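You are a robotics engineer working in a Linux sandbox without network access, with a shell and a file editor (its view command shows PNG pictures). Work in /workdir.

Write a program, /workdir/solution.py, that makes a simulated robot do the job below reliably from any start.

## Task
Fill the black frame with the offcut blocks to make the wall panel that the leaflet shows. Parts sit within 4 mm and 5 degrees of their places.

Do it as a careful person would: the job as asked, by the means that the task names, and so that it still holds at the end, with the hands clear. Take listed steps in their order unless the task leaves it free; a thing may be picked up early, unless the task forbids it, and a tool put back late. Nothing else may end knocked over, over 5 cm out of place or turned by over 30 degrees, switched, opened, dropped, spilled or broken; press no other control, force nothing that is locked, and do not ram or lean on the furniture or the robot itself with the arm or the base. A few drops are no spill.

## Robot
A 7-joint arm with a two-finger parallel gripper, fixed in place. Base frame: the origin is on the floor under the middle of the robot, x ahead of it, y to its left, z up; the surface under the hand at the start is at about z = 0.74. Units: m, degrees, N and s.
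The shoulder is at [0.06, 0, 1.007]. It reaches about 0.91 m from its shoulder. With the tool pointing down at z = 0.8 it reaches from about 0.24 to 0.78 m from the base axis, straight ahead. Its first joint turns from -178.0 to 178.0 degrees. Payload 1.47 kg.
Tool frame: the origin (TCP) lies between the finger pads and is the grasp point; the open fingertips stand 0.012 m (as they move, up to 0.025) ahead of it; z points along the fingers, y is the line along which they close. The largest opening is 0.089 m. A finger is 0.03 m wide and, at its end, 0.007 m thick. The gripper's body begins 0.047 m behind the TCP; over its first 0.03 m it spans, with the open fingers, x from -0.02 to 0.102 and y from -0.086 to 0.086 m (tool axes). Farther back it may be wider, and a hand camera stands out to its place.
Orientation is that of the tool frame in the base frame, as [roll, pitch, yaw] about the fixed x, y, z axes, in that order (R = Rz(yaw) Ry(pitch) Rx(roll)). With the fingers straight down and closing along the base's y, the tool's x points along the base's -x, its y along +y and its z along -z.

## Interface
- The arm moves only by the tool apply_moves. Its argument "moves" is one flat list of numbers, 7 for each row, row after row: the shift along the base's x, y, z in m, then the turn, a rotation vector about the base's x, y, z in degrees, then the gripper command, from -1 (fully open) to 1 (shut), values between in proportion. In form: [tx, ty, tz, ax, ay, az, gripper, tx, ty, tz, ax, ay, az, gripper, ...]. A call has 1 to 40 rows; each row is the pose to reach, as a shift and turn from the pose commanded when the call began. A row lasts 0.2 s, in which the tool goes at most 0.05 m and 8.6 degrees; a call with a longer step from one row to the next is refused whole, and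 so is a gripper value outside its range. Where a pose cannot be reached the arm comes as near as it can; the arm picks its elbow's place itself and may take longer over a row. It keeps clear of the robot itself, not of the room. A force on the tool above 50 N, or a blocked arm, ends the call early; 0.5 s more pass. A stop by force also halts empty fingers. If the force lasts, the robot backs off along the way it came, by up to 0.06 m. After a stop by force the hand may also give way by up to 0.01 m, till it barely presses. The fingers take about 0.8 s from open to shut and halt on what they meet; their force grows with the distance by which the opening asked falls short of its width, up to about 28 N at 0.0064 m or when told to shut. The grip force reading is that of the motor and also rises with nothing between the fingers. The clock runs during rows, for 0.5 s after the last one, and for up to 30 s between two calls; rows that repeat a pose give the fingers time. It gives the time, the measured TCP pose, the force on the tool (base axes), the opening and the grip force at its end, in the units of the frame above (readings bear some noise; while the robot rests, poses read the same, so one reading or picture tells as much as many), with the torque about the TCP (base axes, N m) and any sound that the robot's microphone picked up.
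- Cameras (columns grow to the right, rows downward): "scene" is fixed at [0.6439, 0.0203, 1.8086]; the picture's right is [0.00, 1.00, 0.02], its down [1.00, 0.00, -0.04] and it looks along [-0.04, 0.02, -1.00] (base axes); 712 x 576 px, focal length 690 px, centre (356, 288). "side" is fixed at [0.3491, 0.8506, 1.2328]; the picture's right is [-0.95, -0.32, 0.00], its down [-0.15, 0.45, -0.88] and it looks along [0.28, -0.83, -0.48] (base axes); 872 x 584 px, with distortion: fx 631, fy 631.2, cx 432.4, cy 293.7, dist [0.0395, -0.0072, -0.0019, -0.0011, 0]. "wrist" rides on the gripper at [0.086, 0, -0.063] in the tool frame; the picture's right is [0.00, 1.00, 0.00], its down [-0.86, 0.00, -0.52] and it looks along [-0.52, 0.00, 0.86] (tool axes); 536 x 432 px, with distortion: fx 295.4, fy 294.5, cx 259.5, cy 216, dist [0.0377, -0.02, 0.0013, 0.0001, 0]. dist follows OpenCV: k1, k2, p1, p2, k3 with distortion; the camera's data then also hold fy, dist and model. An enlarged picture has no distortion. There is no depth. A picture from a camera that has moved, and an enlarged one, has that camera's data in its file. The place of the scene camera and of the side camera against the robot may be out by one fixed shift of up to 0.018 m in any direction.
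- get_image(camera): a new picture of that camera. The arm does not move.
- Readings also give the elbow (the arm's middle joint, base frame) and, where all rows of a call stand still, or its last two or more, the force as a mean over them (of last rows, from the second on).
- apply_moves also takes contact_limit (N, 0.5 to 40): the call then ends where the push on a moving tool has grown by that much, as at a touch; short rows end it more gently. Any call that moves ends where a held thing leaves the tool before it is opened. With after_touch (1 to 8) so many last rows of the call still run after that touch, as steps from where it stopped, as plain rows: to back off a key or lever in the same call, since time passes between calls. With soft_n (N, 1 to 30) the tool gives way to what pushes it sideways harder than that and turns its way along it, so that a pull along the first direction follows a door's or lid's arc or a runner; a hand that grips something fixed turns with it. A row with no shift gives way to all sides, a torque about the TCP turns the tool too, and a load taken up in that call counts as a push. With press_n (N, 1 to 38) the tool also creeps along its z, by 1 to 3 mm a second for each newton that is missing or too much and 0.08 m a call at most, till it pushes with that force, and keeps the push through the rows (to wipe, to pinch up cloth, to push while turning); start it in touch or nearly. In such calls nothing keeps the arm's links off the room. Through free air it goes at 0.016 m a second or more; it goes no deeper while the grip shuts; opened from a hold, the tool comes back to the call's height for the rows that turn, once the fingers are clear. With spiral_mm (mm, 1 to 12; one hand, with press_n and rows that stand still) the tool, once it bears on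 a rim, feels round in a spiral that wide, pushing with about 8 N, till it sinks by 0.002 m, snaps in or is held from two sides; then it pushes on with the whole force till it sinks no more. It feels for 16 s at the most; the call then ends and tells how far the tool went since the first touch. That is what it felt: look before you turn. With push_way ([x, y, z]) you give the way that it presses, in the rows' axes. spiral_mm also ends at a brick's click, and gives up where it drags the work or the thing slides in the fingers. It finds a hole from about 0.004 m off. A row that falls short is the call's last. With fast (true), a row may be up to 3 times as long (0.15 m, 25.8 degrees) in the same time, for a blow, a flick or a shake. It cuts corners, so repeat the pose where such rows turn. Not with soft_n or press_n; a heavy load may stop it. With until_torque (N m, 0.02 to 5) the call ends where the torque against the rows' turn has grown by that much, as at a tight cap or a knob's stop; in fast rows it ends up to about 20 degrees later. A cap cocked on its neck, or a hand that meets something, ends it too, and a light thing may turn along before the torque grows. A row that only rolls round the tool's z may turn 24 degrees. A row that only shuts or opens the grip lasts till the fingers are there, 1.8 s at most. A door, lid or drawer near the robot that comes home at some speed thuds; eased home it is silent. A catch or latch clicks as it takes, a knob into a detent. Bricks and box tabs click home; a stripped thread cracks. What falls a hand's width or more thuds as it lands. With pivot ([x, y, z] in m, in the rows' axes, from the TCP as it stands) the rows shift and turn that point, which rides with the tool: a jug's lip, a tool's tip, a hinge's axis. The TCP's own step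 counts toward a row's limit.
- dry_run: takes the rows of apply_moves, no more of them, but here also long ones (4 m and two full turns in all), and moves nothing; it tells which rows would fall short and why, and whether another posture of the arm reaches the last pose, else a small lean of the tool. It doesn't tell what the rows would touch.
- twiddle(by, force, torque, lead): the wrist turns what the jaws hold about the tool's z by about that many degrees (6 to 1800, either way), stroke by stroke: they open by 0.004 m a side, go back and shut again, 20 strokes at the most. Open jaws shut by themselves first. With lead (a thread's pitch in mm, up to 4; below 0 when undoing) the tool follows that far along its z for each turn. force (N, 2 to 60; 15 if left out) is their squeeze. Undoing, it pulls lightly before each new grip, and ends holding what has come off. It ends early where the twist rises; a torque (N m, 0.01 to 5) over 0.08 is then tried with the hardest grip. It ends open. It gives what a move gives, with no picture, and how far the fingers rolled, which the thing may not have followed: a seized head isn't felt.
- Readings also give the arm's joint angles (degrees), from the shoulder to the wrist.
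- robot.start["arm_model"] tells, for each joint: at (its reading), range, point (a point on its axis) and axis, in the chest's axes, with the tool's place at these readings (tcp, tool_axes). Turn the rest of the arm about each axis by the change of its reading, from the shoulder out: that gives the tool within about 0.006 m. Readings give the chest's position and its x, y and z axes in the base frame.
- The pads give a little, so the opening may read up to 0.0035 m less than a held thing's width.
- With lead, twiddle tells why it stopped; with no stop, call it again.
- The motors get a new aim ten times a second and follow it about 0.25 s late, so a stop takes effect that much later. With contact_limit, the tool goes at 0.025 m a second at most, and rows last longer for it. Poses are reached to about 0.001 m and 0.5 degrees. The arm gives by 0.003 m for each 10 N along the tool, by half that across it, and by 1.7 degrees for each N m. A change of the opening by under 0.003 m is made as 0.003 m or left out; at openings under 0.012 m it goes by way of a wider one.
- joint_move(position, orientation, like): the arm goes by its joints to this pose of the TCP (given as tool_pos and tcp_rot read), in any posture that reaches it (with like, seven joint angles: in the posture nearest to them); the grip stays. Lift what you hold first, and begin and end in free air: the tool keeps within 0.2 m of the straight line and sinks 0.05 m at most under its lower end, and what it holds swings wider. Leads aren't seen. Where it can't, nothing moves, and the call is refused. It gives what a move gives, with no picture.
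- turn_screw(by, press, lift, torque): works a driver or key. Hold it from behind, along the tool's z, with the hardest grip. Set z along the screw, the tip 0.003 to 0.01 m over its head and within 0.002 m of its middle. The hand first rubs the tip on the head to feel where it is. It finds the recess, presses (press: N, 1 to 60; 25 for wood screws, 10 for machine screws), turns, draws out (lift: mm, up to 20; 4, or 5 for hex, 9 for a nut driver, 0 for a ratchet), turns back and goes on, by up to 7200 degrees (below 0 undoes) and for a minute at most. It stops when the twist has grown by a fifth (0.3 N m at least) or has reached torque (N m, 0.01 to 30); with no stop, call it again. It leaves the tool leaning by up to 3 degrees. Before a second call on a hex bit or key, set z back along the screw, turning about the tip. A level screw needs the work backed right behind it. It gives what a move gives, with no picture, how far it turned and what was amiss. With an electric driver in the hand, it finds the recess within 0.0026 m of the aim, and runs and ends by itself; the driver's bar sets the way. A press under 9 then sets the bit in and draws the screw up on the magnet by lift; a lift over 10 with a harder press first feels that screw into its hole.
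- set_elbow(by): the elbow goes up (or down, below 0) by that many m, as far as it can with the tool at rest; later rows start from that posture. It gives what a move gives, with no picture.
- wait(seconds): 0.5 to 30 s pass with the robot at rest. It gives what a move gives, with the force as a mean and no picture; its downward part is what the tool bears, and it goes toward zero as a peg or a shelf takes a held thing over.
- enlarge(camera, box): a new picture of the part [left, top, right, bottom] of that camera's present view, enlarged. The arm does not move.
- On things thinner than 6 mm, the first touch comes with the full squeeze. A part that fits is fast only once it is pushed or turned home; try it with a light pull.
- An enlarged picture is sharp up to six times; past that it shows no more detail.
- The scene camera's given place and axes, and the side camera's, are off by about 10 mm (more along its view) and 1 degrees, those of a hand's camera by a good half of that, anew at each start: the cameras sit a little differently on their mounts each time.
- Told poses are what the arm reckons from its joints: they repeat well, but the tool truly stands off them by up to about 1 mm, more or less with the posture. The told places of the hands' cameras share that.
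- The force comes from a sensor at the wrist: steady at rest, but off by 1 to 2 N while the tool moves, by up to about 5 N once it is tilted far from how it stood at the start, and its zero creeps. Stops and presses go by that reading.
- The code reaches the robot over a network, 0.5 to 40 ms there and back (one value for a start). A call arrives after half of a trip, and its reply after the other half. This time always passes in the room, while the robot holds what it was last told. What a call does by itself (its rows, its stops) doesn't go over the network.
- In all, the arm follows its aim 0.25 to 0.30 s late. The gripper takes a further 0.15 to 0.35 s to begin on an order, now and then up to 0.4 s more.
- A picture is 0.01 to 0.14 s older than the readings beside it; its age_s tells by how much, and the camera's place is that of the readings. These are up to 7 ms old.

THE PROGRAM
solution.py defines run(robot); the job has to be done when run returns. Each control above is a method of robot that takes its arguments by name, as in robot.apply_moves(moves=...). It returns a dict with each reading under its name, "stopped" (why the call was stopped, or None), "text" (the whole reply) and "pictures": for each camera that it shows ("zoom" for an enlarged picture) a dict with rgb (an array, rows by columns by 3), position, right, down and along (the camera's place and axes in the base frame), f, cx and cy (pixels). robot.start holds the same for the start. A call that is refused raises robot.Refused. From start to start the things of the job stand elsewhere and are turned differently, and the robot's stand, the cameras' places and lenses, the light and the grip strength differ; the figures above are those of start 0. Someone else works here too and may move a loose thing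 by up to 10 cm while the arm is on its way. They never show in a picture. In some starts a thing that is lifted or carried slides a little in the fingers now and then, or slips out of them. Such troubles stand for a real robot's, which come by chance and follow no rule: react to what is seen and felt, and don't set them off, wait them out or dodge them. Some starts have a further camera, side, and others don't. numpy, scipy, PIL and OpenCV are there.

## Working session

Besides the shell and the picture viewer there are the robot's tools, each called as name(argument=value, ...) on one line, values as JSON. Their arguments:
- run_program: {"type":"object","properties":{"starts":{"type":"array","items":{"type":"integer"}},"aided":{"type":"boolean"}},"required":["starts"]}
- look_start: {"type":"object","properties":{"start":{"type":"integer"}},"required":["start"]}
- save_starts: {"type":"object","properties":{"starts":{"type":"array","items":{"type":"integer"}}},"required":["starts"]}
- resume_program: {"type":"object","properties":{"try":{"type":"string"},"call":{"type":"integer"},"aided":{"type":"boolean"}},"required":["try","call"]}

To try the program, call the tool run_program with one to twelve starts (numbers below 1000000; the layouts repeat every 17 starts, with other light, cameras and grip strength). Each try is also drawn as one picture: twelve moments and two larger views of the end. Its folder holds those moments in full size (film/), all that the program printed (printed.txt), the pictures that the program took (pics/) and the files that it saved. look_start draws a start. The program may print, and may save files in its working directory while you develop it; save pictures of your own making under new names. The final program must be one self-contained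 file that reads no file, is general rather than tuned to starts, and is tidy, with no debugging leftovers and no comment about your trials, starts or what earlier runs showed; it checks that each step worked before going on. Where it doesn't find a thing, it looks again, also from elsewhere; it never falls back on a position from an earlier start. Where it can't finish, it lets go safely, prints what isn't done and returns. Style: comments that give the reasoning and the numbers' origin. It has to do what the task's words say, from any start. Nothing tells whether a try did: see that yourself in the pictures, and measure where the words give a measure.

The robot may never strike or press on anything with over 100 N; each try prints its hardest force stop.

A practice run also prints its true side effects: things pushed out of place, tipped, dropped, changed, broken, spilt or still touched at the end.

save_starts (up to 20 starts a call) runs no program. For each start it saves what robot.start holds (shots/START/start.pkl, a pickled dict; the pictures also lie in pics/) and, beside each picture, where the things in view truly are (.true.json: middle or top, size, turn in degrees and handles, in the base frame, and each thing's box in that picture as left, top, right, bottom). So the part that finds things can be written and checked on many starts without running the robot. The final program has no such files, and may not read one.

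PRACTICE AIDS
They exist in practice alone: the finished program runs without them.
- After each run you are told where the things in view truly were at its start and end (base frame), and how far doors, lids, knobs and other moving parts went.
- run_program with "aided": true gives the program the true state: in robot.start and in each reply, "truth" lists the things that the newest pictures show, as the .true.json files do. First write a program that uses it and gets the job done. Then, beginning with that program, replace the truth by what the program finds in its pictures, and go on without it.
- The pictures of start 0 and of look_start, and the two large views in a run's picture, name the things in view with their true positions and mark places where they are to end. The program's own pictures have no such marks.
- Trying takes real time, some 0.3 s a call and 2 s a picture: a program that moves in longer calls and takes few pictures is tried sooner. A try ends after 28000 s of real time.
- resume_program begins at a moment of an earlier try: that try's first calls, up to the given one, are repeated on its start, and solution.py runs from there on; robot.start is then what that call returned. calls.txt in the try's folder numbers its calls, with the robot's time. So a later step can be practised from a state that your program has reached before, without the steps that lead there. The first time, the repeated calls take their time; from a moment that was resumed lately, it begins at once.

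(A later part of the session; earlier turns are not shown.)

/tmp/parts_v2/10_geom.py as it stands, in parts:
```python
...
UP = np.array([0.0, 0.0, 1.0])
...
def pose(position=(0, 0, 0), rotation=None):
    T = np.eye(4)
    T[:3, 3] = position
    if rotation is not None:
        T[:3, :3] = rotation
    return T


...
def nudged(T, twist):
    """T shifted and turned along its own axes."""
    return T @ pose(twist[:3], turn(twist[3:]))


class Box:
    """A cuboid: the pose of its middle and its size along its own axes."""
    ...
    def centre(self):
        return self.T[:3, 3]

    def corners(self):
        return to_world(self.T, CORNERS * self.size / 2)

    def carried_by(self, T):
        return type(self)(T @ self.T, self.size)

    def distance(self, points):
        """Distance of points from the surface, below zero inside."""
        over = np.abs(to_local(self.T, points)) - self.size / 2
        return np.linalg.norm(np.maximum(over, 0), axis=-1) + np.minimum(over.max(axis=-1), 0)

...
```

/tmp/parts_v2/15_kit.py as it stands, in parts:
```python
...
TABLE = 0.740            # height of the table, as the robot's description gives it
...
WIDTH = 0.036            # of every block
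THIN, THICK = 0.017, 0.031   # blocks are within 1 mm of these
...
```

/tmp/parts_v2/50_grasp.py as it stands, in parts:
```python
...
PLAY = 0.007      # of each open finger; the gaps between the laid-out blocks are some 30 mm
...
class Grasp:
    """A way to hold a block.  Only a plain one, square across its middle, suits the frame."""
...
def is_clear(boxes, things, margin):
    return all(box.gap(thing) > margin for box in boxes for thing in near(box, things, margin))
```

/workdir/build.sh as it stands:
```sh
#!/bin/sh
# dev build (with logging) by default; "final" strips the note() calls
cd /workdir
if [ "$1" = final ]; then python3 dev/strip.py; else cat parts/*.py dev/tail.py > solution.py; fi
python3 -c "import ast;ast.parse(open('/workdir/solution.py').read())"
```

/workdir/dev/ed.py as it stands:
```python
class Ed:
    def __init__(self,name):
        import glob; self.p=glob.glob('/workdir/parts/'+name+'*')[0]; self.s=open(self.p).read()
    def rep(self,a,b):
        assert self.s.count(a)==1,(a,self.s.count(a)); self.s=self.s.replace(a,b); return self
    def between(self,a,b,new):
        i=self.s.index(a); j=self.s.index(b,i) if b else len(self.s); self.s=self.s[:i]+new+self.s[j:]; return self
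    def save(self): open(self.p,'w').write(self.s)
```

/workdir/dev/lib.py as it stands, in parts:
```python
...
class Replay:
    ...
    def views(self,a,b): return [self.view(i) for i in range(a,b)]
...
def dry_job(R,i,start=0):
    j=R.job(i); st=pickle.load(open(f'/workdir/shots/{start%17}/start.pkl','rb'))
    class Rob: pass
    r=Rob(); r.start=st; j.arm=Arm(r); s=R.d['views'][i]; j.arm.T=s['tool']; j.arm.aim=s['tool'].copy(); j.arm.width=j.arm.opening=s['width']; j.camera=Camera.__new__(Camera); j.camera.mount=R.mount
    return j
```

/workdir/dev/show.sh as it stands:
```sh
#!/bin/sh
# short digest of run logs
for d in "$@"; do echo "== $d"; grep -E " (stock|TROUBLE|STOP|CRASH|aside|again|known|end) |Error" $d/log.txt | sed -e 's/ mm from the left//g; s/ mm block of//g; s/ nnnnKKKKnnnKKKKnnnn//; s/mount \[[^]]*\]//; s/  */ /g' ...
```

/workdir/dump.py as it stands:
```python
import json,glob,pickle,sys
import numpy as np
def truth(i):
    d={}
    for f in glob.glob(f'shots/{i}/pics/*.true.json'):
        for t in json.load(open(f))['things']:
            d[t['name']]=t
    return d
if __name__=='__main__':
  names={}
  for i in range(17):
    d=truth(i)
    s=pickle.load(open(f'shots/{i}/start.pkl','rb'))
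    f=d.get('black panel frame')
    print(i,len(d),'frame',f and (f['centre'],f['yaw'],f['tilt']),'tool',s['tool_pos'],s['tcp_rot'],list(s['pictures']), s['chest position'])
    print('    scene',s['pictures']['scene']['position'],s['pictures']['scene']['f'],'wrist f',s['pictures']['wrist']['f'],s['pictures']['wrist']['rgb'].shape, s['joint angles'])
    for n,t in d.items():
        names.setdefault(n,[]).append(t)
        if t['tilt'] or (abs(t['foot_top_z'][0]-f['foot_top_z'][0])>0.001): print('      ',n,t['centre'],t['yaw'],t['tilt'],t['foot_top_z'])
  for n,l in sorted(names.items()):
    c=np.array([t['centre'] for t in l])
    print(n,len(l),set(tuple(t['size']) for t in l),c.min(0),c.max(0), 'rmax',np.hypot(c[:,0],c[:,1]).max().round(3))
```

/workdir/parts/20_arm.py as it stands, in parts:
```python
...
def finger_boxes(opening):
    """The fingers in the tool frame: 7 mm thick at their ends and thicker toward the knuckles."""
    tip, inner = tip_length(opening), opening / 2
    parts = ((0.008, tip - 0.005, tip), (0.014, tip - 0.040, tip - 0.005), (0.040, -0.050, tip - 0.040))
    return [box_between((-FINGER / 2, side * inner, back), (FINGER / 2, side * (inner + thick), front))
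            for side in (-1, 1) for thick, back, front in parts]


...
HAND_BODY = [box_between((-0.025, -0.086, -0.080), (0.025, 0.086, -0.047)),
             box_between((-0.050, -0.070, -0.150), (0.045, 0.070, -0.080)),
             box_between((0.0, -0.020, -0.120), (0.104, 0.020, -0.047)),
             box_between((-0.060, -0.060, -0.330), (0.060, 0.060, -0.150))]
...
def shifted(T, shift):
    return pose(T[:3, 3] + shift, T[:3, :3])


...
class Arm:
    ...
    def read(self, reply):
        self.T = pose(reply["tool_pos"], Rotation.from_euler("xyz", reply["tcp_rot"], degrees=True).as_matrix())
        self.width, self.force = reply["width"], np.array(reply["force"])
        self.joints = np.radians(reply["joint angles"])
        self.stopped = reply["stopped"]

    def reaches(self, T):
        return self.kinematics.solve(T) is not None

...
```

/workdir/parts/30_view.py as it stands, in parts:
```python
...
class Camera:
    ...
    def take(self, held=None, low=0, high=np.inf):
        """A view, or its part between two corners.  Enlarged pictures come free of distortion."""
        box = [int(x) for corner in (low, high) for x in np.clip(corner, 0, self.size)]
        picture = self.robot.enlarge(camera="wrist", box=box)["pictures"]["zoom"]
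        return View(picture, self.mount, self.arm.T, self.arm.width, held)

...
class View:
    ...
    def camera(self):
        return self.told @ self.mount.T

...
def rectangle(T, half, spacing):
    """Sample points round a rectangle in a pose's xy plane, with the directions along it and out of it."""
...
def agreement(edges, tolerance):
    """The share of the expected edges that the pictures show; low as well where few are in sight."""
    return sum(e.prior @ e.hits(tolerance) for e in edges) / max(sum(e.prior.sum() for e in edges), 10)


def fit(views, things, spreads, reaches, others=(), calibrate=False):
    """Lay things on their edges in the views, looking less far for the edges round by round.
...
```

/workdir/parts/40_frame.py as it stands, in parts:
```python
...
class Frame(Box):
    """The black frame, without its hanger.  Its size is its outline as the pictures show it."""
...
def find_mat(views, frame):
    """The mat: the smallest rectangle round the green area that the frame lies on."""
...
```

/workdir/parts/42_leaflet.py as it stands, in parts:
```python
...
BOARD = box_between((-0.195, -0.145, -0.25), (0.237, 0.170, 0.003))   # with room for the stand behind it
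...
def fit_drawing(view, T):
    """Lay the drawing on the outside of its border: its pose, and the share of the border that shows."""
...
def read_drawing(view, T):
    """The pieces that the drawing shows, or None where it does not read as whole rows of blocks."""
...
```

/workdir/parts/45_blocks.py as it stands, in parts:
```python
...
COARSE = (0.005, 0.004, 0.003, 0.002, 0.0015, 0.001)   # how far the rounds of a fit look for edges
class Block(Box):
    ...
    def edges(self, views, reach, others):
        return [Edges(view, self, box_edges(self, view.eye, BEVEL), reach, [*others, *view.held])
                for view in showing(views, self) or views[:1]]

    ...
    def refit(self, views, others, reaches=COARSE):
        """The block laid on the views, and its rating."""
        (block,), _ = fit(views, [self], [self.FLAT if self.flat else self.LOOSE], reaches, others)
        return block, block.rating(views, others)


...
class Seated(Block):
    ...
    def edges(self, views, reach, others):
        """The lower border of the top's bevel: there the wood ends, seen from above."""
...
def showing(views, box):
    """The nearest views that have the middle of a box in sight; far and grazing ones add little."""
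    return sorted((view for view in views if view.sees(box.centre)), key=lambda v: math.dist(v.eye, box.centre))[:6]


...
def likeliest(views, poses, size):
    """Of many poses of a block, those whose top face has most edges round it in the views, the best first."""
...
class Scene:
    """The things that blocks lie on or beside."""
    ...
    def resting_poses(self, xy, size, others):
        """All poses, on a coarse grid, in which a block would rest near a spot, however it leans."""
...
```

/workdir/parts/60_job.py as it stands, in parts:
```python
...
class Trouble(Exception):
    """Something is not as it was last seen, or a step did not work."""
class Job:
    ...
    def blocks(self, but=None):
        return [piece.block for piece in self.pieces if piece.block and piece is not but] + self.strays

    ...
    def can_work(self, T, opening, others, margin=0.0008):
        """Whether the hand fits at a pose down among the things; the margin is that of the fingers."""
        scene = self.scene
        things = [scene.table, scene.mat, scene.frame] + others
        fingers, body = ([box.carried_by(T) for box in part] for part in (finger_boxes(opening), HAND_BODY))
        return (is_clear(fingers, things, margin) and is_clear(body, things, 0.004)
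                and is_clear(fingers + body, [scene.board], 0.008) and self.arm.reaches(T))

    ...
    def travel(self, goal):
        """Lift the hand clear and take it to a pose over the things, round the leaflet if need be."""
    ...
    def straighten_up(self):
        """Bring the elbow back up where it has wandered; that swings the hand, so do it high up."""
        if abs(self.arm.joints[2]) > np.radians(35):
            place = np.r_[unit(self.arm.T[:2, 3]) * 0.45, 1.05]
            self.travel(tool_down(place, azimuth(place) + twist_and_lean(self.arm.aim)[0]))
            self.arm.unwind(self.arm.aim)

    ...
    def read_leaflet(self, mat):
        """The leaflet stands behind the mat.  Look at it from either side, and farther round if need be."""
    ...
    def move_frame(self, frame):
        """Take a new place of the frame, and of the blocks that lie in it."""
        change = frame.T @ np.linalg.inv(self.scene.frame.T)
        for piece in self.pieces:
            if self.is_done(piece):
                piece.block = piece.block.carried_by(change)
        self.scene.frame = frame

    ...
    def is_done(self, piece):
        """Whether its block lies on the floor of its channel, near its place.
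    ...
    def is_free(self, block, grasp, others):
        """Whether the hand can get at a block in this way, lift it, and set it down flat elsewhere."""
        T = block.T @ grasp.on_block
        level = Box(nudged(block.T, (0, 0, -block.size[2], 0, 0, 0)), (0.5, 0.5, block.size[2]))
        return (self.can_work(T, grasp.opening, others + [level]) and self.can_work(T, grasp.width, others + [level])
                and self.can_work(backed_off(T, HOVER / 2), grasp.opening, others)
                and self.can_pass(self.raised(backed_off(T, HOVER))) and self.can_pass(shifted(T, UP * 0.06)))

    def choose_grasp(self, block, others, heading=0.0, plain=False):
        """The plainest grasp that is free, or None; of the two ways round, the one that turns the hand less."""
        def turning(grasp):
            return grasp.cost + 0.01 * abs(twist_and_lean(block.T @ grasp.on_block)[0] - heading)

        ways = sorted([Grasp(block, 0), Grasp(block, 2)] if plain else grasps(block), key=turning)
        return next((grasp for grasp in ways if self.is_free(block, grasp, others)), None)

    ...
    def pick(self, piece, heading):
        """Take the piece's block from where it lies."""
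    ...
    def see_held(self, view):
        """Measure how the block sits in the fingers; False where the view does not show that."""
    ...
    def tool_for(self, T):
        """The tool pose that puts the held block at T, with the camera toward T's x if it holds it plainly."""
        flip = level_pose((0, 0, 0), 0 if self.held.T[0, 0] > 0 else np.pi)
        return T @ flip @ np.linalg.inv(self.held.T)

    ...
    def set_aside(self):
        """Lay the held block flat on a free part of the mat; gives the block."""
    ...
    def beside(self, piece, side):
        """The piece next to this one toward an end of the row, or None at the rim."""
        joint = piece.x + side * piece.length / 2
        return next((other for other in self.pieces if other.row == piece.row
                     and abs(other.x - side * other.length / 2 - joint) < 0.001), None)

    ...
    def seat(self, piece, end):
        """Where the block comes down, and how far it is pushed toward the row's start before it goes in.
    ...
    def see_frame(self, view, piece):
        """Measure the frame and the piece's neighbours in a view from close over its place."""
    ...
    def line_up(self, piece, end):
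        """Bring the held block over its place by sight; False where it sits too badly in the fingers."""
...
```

View /workdir/pics/sheet.png

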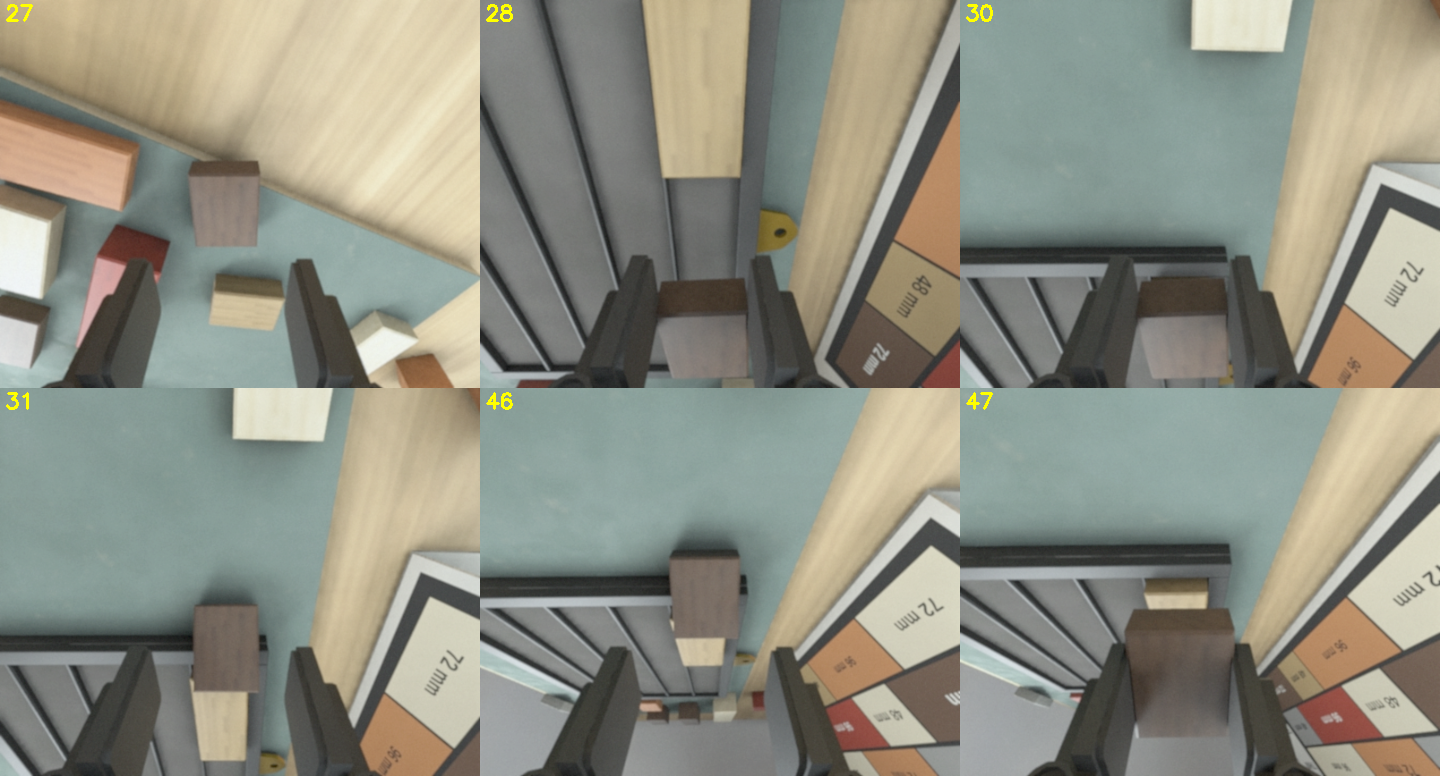

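```bash
cd /workdir && cat > /tmp/e5.py <<'E'
import sys; sys.path.insert(0,'/workdir/dev')
from ed import Ed
Ed('40_frame').rep('''rectangle(channel.T, channel.size / 2, 0.012)
''','''rectangle(channel.T, channel.size / 2 - 0.0005, 0.012)   # the shade reaches 0.5 mm out
''').save()
e=Ed('45_blocks')
e.rep('''        guesses, views = [], showing(views, Box(pose((*xy, TABLE + THICK)), size))[:4]
        for T in likeliest(views, self.resting_poses(xy, size, others), size)[:200]:
            block = Block(T, size)
            if len(guesses) < 4 and all(other.distance(block.corners()).max() > 0.005 for other in guesses):
                guesses.append(block)
''','''        views = showing(views, Box(pose((*xy, TABLE + THICK)), size))[:4]
        poses = likeliest(views, self.resting_poses(xy, size, others), size)
        guesses = [Block(T, size) for T in poses[poses[:, 2, 2] > 0.999][:1]]   # the best flat one in any case
        for block in (Block(T, size) for T in poses[:200]):
            if len(guesses) < 4 and all(other.distance(block.corners()).max() > 0.004 for other in guesses):
                guesses.append(block)
''')
e.save()
e=Ed('50_grasp')
e.rep('''along=0.0):
        self.width = block.size[1 - quarter % 2]
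        self.opening = self.width + 2 * PLAY
''','''along=0.0, play=PLAY):
        self.width = block.size[1 - quarter % 2]
        self.opening = self.width + 2 * play
''')
e.rep('''12 * abs(along)
''','''12 * abs(along) + 80 * (PLAY - play)
''')
e.rep('''[Grasp(block, quarter, pitch, roll, along) for along in alongs
''','''[Grasp(block, quarter, pitch, roll, along, play) for along in alongs for play in (PLAY, 0.004)
''')
e.save()
e=Ed('60_job')
e.rep('''        things = [scene.table, scene.mat, scene.frame] + others
        fingers, body = ([box.carried_by(T) for box in part] for part in (finger_boxes(opening), HAND_BODY))
        return (is_clear(fingers, things, margin) and is_clear(body, things, 0.004)
                and is_clear(fingers + body, [scene.board], 0.008) and self.arm.reaches(T))
''','''        things = [scene.table, scene.mat, scene.frame, scene.board] + others
        fingers, body = ([box.carried_by(T) for box in part] for part in (finger_boxes(opening), HAND_BODY))
        return is_clear(fingers, things, margin) and is_clear(body, things, 0.005) and self.arm.reaches(T)
''')
e.rep('''        self.scene = Scene(mat, frame, BOARD.carried_by(self.read_leaflet(mat)))
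''','''        self.read_leaflet(mat)
        self.scene = Scene(mat, frame, self.board())

    def board(self):
        """The leaflet's board; it is known against the camera, so its place gains by the calibration."""
        view, T = self.drawing
        return BOARD.carried_by(view.camera @ T)
''')
e.rep('''                self.pieces = read_drawing(close, fit_drawing(close, T)[0])
                if self.pieces:
                    return T
        self.pieces = []
''','''                T, _ = fit_drawing(close, T)
                self.pieces, self.drawing = read_drawing(close, T), (close, np.linalg.inv(close.camera) @ T)
                if self.pieces:
                    return
''')
e.rep('''        scene.mat, self.calibrated = find_mat(views[:-4], frame), True
''','''        scene.mat, scene.board, self.calibrated = find_mat(views[:-4], frame), self.board(), True
''')
e.rep('''        self.scene = None
''','''        self.scene = self.drawing = None
''')
e.rep('''        for guess in [Block(shifted(block.T, -UP * slide), block.size) for slide in (0, 0.004, 0.008)]:
            if rating < 0.8:
                (guess,), _ = fit([view], [guess], [spread], COARSE)
''','''        # The farther guesses are for a block that was moved just before the fingers closed on it.
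        ways = [(0.8, -UP * slide) for slide in (0, 0.004, 0.008)]
        ways += [(0.55, block.T[:3, across[:2].argmin()] * side * k * 0.007) for k in range(1, 9) for side in (-1, 1)]
        for enough, guess in [(enough, block.carried_by(pose(way))) for enough, way in ways]:
            if rating < enough:
                (guess,), _ = fit([view], [guess], [spread], COARSE)
''')
e.between('''    def see_frame(''','''    def line_up(''','''    def see_frame(self, view):
        """Measure the frame in a close view; gives whether the view also tells its place along the rows."""
        (frame,), doubt = fit([view], [self.scene.frame], [Frame.NUDGED], COARSE[1:], self.blocks())
        share = agreement(frame.edges([view], 0.0015, self.blocks()), 0.0008)
        note("frame", share, doubt[0][[0, 1, 5]] * 1000, frame, self.scene.frame)
        if share < 0.4:
            raise Trouble("the frame is no longer where it was")
        self.move_frame(Frame(shifted(frame.T, UP * (self.scene.frame.centre - frame.centre)), frame.size))
        return doubt[0, 0] < 0.0008

    def see_place(self, view, piece, end):
        """Measure the piece's channel, and the block or the rim that it is to lie against."""
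        rim_shows, other = self.see_frame(view), self.beside(piece, end)
        if other and self.is_done(other):
            block, rating = other.block.refit([view], self.blocks(but=other), COARSE[2:])
            note("neighbour", rating, block, other.block)
            other.block = block
            if rating < 0.4 or not self.is_done(other):
                raise Trouble(f"{other} is no longer in its place")
        elif not rim_shows:
            raise Trouble("the frame is no longer where it was")

''')
e.rep('''            seen = self.see_held(view)
            self.see_frame(view, piece)
            T = self.tool_for(self.seat(piece, end)[0])
            if not seen or not self.can_work(T, WIDTH + 0.010, self.blocks(), margin=-0.002):
                return False
''','''            if not self.see_held(view) or abs(self.held.centre[0]) > 0.012:
                return False
            self.see_place(view, piece, end)
            T = self.tool_for(self.seat(piece, end)[0])
            if not self.can_work(T, WIDTH + 0.010, self.blocks(), margin=-0.002):
                return False
''')
e.rep('''        self.see_frame(view, piece)
        piece.block, rating''','''        self.see_frame(view)
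        piece.block, rating''')
e.rep('''for aside in (0, 0.0012, -0.0012, 0):''','''for aside in (0, 0.0012, -0.0012, 0.0024, -0.0024):   # the channel leaves 1 mm to either side''')
e.rep('''    def set_aside(self):
        """Lay the held block flat on a free part of the mat; gives the block."""
        self.travel(self.arm.aim)
        self.see_held(self.camera.take(self.held))
        taken = []
''','''    def set_aside(self, *taken):
        """Lay the held block flat on a free part of the mat, outside the given boxes; gives the block."""
        self.travel(self.arm.aim)
        self.see_held(self.camera.take(self.held))
        taken = list(taken)
''')
e.rep('''    def lay_next(self):''','''    def make_room(self, piece):
        """Where other blocks leave no way to take hold of a piece's block, set those aside."""
        block = piece.block
        if self.choose_grasp(block, self.blocks(but=piece)):
            return
        laid = [other.block for other in self.pieces if self.is_done(other)]
        grasp = self.choose_grasp(block, self.strays + laid) or self.choose_grasp(block, self.strays)
        for other in self.pieces if grasp else ():
            if other is not piece and other.block and not self.is_free(block, grasp, [other.block]):
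                note("room", str(other))
                self.pick(other, 0.0)
                other.block = self.set_aside(Box(block.T, block.size + (0.2, 0.2, 0)))

    def lay_next(self):''')
e.rep('''        self.straighten_up()
        frame = self.scene.frame
''','''        self.straighten_up()
        self.make_room(piece)
        frame = self.scene.frame
''')
e.save()
Ed('42_leaflet').rep('''or None where it does not read as whole rows of blocks."""''','''or none where it does not read as whole rows of blocks."""''').rep('''        if strip is None or word is None:
            return None''','''        if strip is None or word is None:
            return []''').rep('''for piece in pieces) else None''','''for piece in pieces) else []''').rep('''0.003))   # with room for the stand behind it''','''0.006))   # 6 mm to spare, and its stand behind''').save()
Ed('45_blocks').rep('''    @property
    def area(self):''','''    @property
    def area(self):''').save()
E
python3 /tmp/e5.py && sed -i 's/ (stock|TROUBLE/ (room|stock|TROUBLE/; s/|known//' dev/show.sh && cat > dev/r26.py <<'E'
exec(open('dev/lib.py').read())
def note(t,*a): print(t,a[0])
R=Replay('runs/016_start27'); j=dry_job(R,99,27); j.scene.board=Box(nudged(j.scene.board.T,(0,0,.0015,0,0,0)),BOARD.size); p=j.pieces[4]; t=time.time()
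g=j.choose_grasp(p.block,j.blocks(but=p)); print(g and (g.cost,g.opening),time.time()-t)
for i in (28,29,30):
    j=dry_job(R,i,27); j.off_centre=[]; j.grasp=Grasp(j.held,0); t=time.time(); print(j.see_held(R.view(i)),j.held.centre,time.time()-t)
E
python3 dev/r26.py; ./build.sh
```

```text
(np.float64(0.17453292519943295), np.float64(0.049999999999999996)) 0.0534360408782959
in hand 0.5356686985686663
True [-0.026 -0.     0.02 ] 0.1854081153869629
in hand 0.5332869929070958
True [-0.033  0.001  0.024] 0.204207181930542
in hand 0.48808093189709956
True [-0.057  0.001  0.024] 0.1878671646118164
```

```bash
cd /workdir && wc -l parts/* && cat build.sh && ls runs dev
```

```text
    7 parts/00_head.py
  107 parts/10_geom.py
   18 parts/15_kit.py
  178 parts/20_arm.py
  309 parts/30_view.py
   93 parts/40_frame.py
   89 parts/42_leaflet.py
  241 parts/45_blocks.py
   43 parts/50_grasp.py
  605 parts/60_job.py
 1690 total
#!/bin/sh
# dev build (with logging) by default; "final" strips the note() calls
cd /workdir
if [ "$1" = final ]; then python3 dev/strip.py; else cat parts/*.py dev/tail.py > solution.py; fi
python3 -c "import ast;ast.parse(open('/workdir/solution.py').read())"
dev:
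blocks.pkl
cal.pkl
collect.py
colours.pkl
ed.py
f.sh
kin.py
lib.py
m1.py
m2.py
r1.py
r10.py
r11.py
r12.py
r13.py
r14.py
r15.py
r16.py
r17.py
r18.py
r19.py
r2.py
r20.py
r21.py
r22.py
r23.py
r24.py
r25.py
r26.py
r3.py
r4.py
r5.py
r6.py
r7.py
r8.py
r9.py
sheet.py
show.sh
t1.py
t10.py
t2.py
t3.py
t4.py
t5.py
t6.py
t7.py
t8.py
t9.py
tail.py

runs:
002_start6
003_start0
004_start0
005_start0
006_start0
007_start1
008_start0
009_start10
009_start11
009_start13
009_start3
009_start4
009_start6
009_start7
009_start9
010_start8
011_start8
012_start17
012_start20
012_start21
012_start23
013_start17
014_start23
015_start26
015_start27
015_start28
016_start18
016_start19
016_start27
016_start30
```

```bash
cd /workdir && cat parts/00_head* parts/10_geom* parts/15_kit* parts/20_arm*
```

```text
import itertools
import math

import cv2
import numpy as np
from scipy import ndimage, optimize
from scipy.spatial.transform import Rotation

# ------------------------------------------------------------------ geometry

UP = np.array([0.0, 0.0, 1.0])
CORNERS = np.array(list(itertools.product((-1, 1), repeat=3)), float)


def turn(vector):
    """Rotation matrix of a rotation vector in radians."""
    return cv2.Rodrigues(np.asarray(vector, float))[0]


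def turn_of(matrix):
    return Rotation.from_matrix(matrix).as_rotvec()


def pose(position=(0, 0, 0), rotation=None):
    T = np.eye(4)
    T[:3, 3] = position
    if rotation is not None:
        T[:3, :3] = rotation
    return T


def level_pose(position, yaw):
    return pose(position, turn(UP * yaw))


def yaw_of(T):
    return np.arctan2(T[1, 0], T[0, 0])


def tilt_of(T):
    """Angle between a pose's z axis and the vertical, whichever way up."""
    return np.arccos(min(1.0, abs(T[2, 2])))


def wrap(angle, period=2 * np.pi):
    return (angle + period / 2) % period - period / 2


def unit(v):
    return v / np.maximum(np.linalg.norm(v, axis=-1, keepdims=True), 1e-12)


def to_world(T, points):
    return np.asarray(points) @ T[:3, :3].T + T[:3, 3]


def to_local(T, points):
    return (np.asarray(points) - T[:3, 3]) @ T[:3, :3]


def nudged(T, twist):
    """T shifted and turned along its own axes."""
    return T @ pose(twist[:3], turn(twist[3:]))


class Box:
    """A cuboid: the pose of its middle and its size along its own axes."""

    def __init__(self, T, size):
        self.T, self.size = T, np.array(size, float)
        self.radius = math.hypot(*size) / 2

    @property
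    def centre(self):
        return self.T[:3, 3]

    def corners(self):
        return to_world(self.T, CORNERS * self.size / 2)

    def carried_by(self, T):
        return type(self)(T @ self.T, self.size)

    def distance(self, points):
        """Distance of points from the surface, below zero inside."""
        over = np.abs(to_local(self.T, points)) - self.size / 2
        return np.linalg.norm(np.maximum(over, 0), axis=-1) + np.minimum(over.max(axis=-1), 0)

    def may_hide(self, eye, other):
        """A quick test by the spheres round the two boxes."""
        a, b = self.centre - eye, other.centre - eye
        return math.dist(a * min(1.0, a @ b / (a @ a)), b * min(1.0, a @ b / (b @ b))) < self.radius + other.radius

    def hides(self, eye, points, margin):
        """Which sight lines from the eye to the points pass through the box."""
        a = to_local(self.T, eye)
        way = to_local(self.T, points) - a
        way = np.where(np.abs(way) < 1e-9, 1e-9, way)
        half = self.size / 2 + margin
        t0, t1 = (-half - a) / way, (half - a) / way
        enter, leave = np.minimum(t0, t1).max(axis=-1), np.maximum(t0, t1).min(axis=-1)
        return (enter < leave) & (enter < 1) & (leave > 0)

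    def gap(self, other):
        """Widest separation along the 15 separating axes, below zero where the boxes overlap."""
        A, B = self.T[:3, :3].T, other.T[:3, :3].T
        crossed = np.cross(A[:, None], B[None]).reshape(9, 3)
        axes = np.vstack([A, B, unit(crossed[np.linalg.norm(crossed, axis=1) > 1e-3])])
        spans = np.abs(axes @ A.T) @ self.size + np.abs(axes @ B.T) @ other.size
        return (np.abs(axes @ (other.centre - self.centre)) - spans / 2).max()


def box_between(low, high):
    low, high = np.array(low, float), np.array(high, float)
    return Box(pose((low + high) / 2), np.abs(high - low))


# ------------------------------------------------------------------ the kit

TABLE = 0.740            # height of the table, as the robot's description gives it
MAT = 0.012              # thickness of the green mat
UNIT = 0.024             # every length on the leaflet is a multiple of this
LENGTHS = (0.048, 0.072, 0.096, 0.120)
WIDTH = 0.036            # of every block
THIN, THICK = 0.017, 0.031   # blocks are within 1 mm of these
BEVEL = 0.0015           # on all edges of a block

# The frame's own axes: x along the rows (to the right on the leaflet), y toward the hanger.
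FRAME_SIZE = np.array([0.314, 0.222, 0.016])
INSIDE = np.array([0.290, 0.198])   # 2 mm longer than a row
CHANNEL, PITCH = 0.038, 0.040       # width of a row's channel, and from row to row: the ribs are 2 mm
DEPTH = 0.007                       # from the rim down to the floor; the ribs are 1.5 mm lower
ROW_COUNT, ROW_UNITS = 5, 12


# ------------------------------------------------------------------ the arm

WIDEST = 0.089           # largest opening
FINGER = 0.030           # width of a finger
ROW_STEP, ROW_TURN, ROWS = 0.04, np.radians(8), 40   # a little under the limits of a row


def tip_length(opening):
    """How far the fingertips stand ahead of the TCP.

    They swing on an arc: 25 mm at the most (near 18 mm opening) and 12 mm when fully open.
    """
    return 0.025 - 0.013 * ((opening - 0.018) / (WIDEST - 0.018)) ** 2


def finger_boxes(opening):
    """The fingers in the tool frame: 7 mm thick at their ends and thicker toward the knuckles."""
    tip, inner = tip_length(opening), opening / 2
    parts = ((0.008, tip - 0.005, tip), (0.014, tip - 0.040, tip - 0.005), (0.040, -0.050, tip - 0.040))
    return [box_between((-FINGER / 2, side * inner, back), (FINGER / 2, side * (inner + thick), front))
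            for side in (-1, 1) for thick, back, front in parts]


# Gripper body, hand camera with its bracket, and wrist in the tool frame.
HAND_BODY = [box_between((-0.025, -0.086, -0.080), (0.025, 0.086, -0.047)),
             box_between((-0.050, -0.070, -0.150), (0.045, 0.070, -0.080)),
             box_between((0.0, -0.020, -0.120), (0.104, 0.020, -0.047)),
             box_between((-0.060, -0.060, -0.330), (0.060, 0.060, -0.150))]


def tool_down(position, heading):
    """Tool pose with the fingers straight down and its x (the camera's side) toward the heading."""
    return pose(position, turn(UP * heading) @ np.diag([1.0, -1.0, -1.0]))


def backed_off(T, distance):
    return nudged(T, (0, 0, -distance, 0, 0, 0))


def shifted(T, shift):
    return pose(T[:3, 3] + shift, T[:3, :3])


def azimuth(position):
    return np.arctan2(position[1], position[0])


def twist_and_lean(T):
    """A tool orientation as a turn from the radial direction and a lean from straight down.

    The turn is, but for its sign, the last joint's angle, so it must never pass 180 degrees.
    """
    axis = np.cross(-UP, T[:3, 2])
    lean = unit(axis) * np.arctan2(np.linalg.norm(axis), -T[2, 2])
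    return wrap(yaw_of(turn(-lean) @ T[:3, :3]) - azimuth(T[:3, 3])), lean


def path_between(A, B, step=ROW_STEP):
    """Poses along the straight line from A to B, turning the way that the last joint allows."""
    (twist_a, lean_a), (twist_b, lean_b) = twist_and_lean(A), twist_and_lean(B)
    way = B[:3, 3] - A[:3, 3]
    count = max(1, int(np.ceil(np.linalg.norm(way) / step)))
    while True:
        poses = []
        for s in np.arange(count + 1) / count:
            p = A[:3, 3] + s * way
            T = tool_down(p, azimuth(p) + twist_a + s * (twist_b - twist_a))
            poses.append(pose(p, turn(lean_a + s * (lean_b - lean_a)) @ T[:3, :3]))
        cosine = min((np.sum(a[:3, :3] * b[:3, :3]) - 1) / 2 for a, b in zip(poses, poses[1:]))
        if cosine >= np.cos(ROW_TURN):
            return poses[1:]
        count += 1 + count // 8


class Kinematics:
    """The arm's model, to tell beforehand which poses it reaches with room to spare."""

    # Joint ranges in degrees with the elbow up: short of the stops, of the stretched elbow
    # (joint 4 near 26) and of the straight wrist (joint 6 at 0).
    LOW = np.radians([-170, -110, -1, 32, -100, 25, -160])
    HIGH = np.radians([170, 112, 1, 178, 100, 150, 160])

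    def __init__(self, start):
        model = start["arm_model"]
        chest = pose(start["chest position"], np.array(start["chest axes"]).T)
        self.at = np.radians(model["at"])
        self.points = to_world(chest, model["point"])
        self.axes = unit(np.array(model["axis"]) @ chest[:3, :3].T)
        self.tool = chest @ pose(model["tcp"], Rotation.from_matrix(np.array(model["tool_axes"]).T).as_matrix())

    def forward(self, q):
        T, points, axes = np.eye(4), [], []
        for point, axis, angle in zip(self.points, self.axes, q - self.at):
            points.append(to_world(T, point))
            axes.append(T[:3, :3] @ axis)
            R = turn(axis * angle)
            T = T @ pose(point - R @ point, R)
        return T @ self.tool, np.array(points), np.array(axes)

    def solve(self, T):
        """Joint angles for a tool pose with the elbow up, or None."""
        q = np.array([azimuth(T[:3, 3]), 0.3, 0.0, 1.8, 0.0, 1.0, -twist_and_lean(T)[0]])
        for _ in range(40):
            now, points, axes = self.forward(q)
            error = np.r_[T[:3, 3] - now[:3, 3], 0.3 * turn_of(T[:3, :3] @ now[:3, :3].T)]
            if np.linalg.norm(error) < 3e-4:
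                return q
            J = np.vstack([np.cross(axes, now[:3, 3] - points).T, 0.3 * axes.T])
            J[:, 2] = 0
            step = J.T @ np.linalg.solve(J @ J.T + 1e-5 * np.eye(6), error)
            moved = np.clip(q + step * min(1.0, 0.4 / np.abs(step).max()), self.LOW, self.HIGH)
            if np.abs(moved - q).max() < 1e-4:
                break
            q = moved
        return None


class Arm:
    """Moves to absolute poses, and keeps the newest readings."""

    def __init__(self, robot):
        self.robot = robot
        self.kinematics = Kinematics(robot.start)
        self.read(robot.start)
        self.aim, self.samples = self.T.copy(), 1
        self.opening = WIDEST

    def read(self, reply):
        self.T = pose(reply["tool_pos"], Rotation.from_euler("xyz", reply["tcp_rot"], degrees=True).as_matrix())
        self.width, self.force = reply["width"], np.array(reply["force"])
        self.joints = np.radians(reply["joint angles"])
        self.stopped = reply["stopped"]

    def reaches(self, T):
        return self.kinematics.solve(T) is not None

    def follow(self, poses, **options):
        """Run through the poses; False if the arm stopped or fell short on the way."""
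        for first in range(0, len(poses), ROWS):
            part = poses[first:first + ROWS]
            rows = [np.r_[T[:3, 3] - self.aim[:3, 3], np.degrees(turn_of(T[:3, :3] @ self.aim[:3, :3].T)),
                          1 - 2 * self.opening / WIDEST] for T in part]
            self.read(self.robot.apply_moves(moves=np.concatenate(rows).tolist(), **options))
            miss = np.linalg.inv(part[-1]) @ self.T
            miss = np.r_[miss[:3, 3], turn_of(miss[:3, :3])]
            if self.stopped or np.linalg.norm(miss[:3]) > 0.004 or np.linalg.norm(miss[3:]) > 0.04:
                self.aim, self.samples = self.T.copy(), 1
                return False
            # Rows count from the commanded pose, which is never told.  The tool comes to rest
            # some 0.4 mm about it, so the mean of the last few misses keeps track of it.
            moved = np.linalg.norm(part[-1][:3, 3] - self.aim[:3, 3]) > 0.002
            self.samples = min(self.samples + moved, 6)
            self.aim = nudged(part[-1], miss * moved / self.samples)
        return True

    def move(self, goal, step=ROW_STEP):
        """Go to the goal on a straight line, and come to rest there."""
        return self.follow(path_between(self.aim, goal, step) + [goal])

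    def feel(self, goal, limit=4.0, slow=0.0):
        """Go toward the goal till the tool meets something (then False), the last stretch at half pace."""
        way = goal[:3, 3] - self.aim[:3, 3]
        slowing = shifted(goal, -unit(way) * min(slow, np.linalg.norm(way)))
        poses = path_between(self.aim, slowing, 0.005) + (path_between(slowing, goal, 0.002) if slow else [])
        return self.follow(poses, contact_limit=limit)

    def set_opening(self, opening):
        self.opening = float(np.clip(opening, 0, WIDEST))
        self.follow([self.aim] * 3)

    def unwind(self, T):
        """Go by the joints to a pose in free air, into the elbow-up posture that all plans assume."""
        angles = Rotation.from_matrix(T[:3, :3]).as_euler("xyz", degrees=True)
        self.read(self.robot.joint_move(position=T[:3, 3].tolist(), orientation=angles.tolist(),
                                        like=np.degrees(self.kinematics.solve(T)).tolist()))
        self.aim, self.samples = self.T.copy(), 1
```

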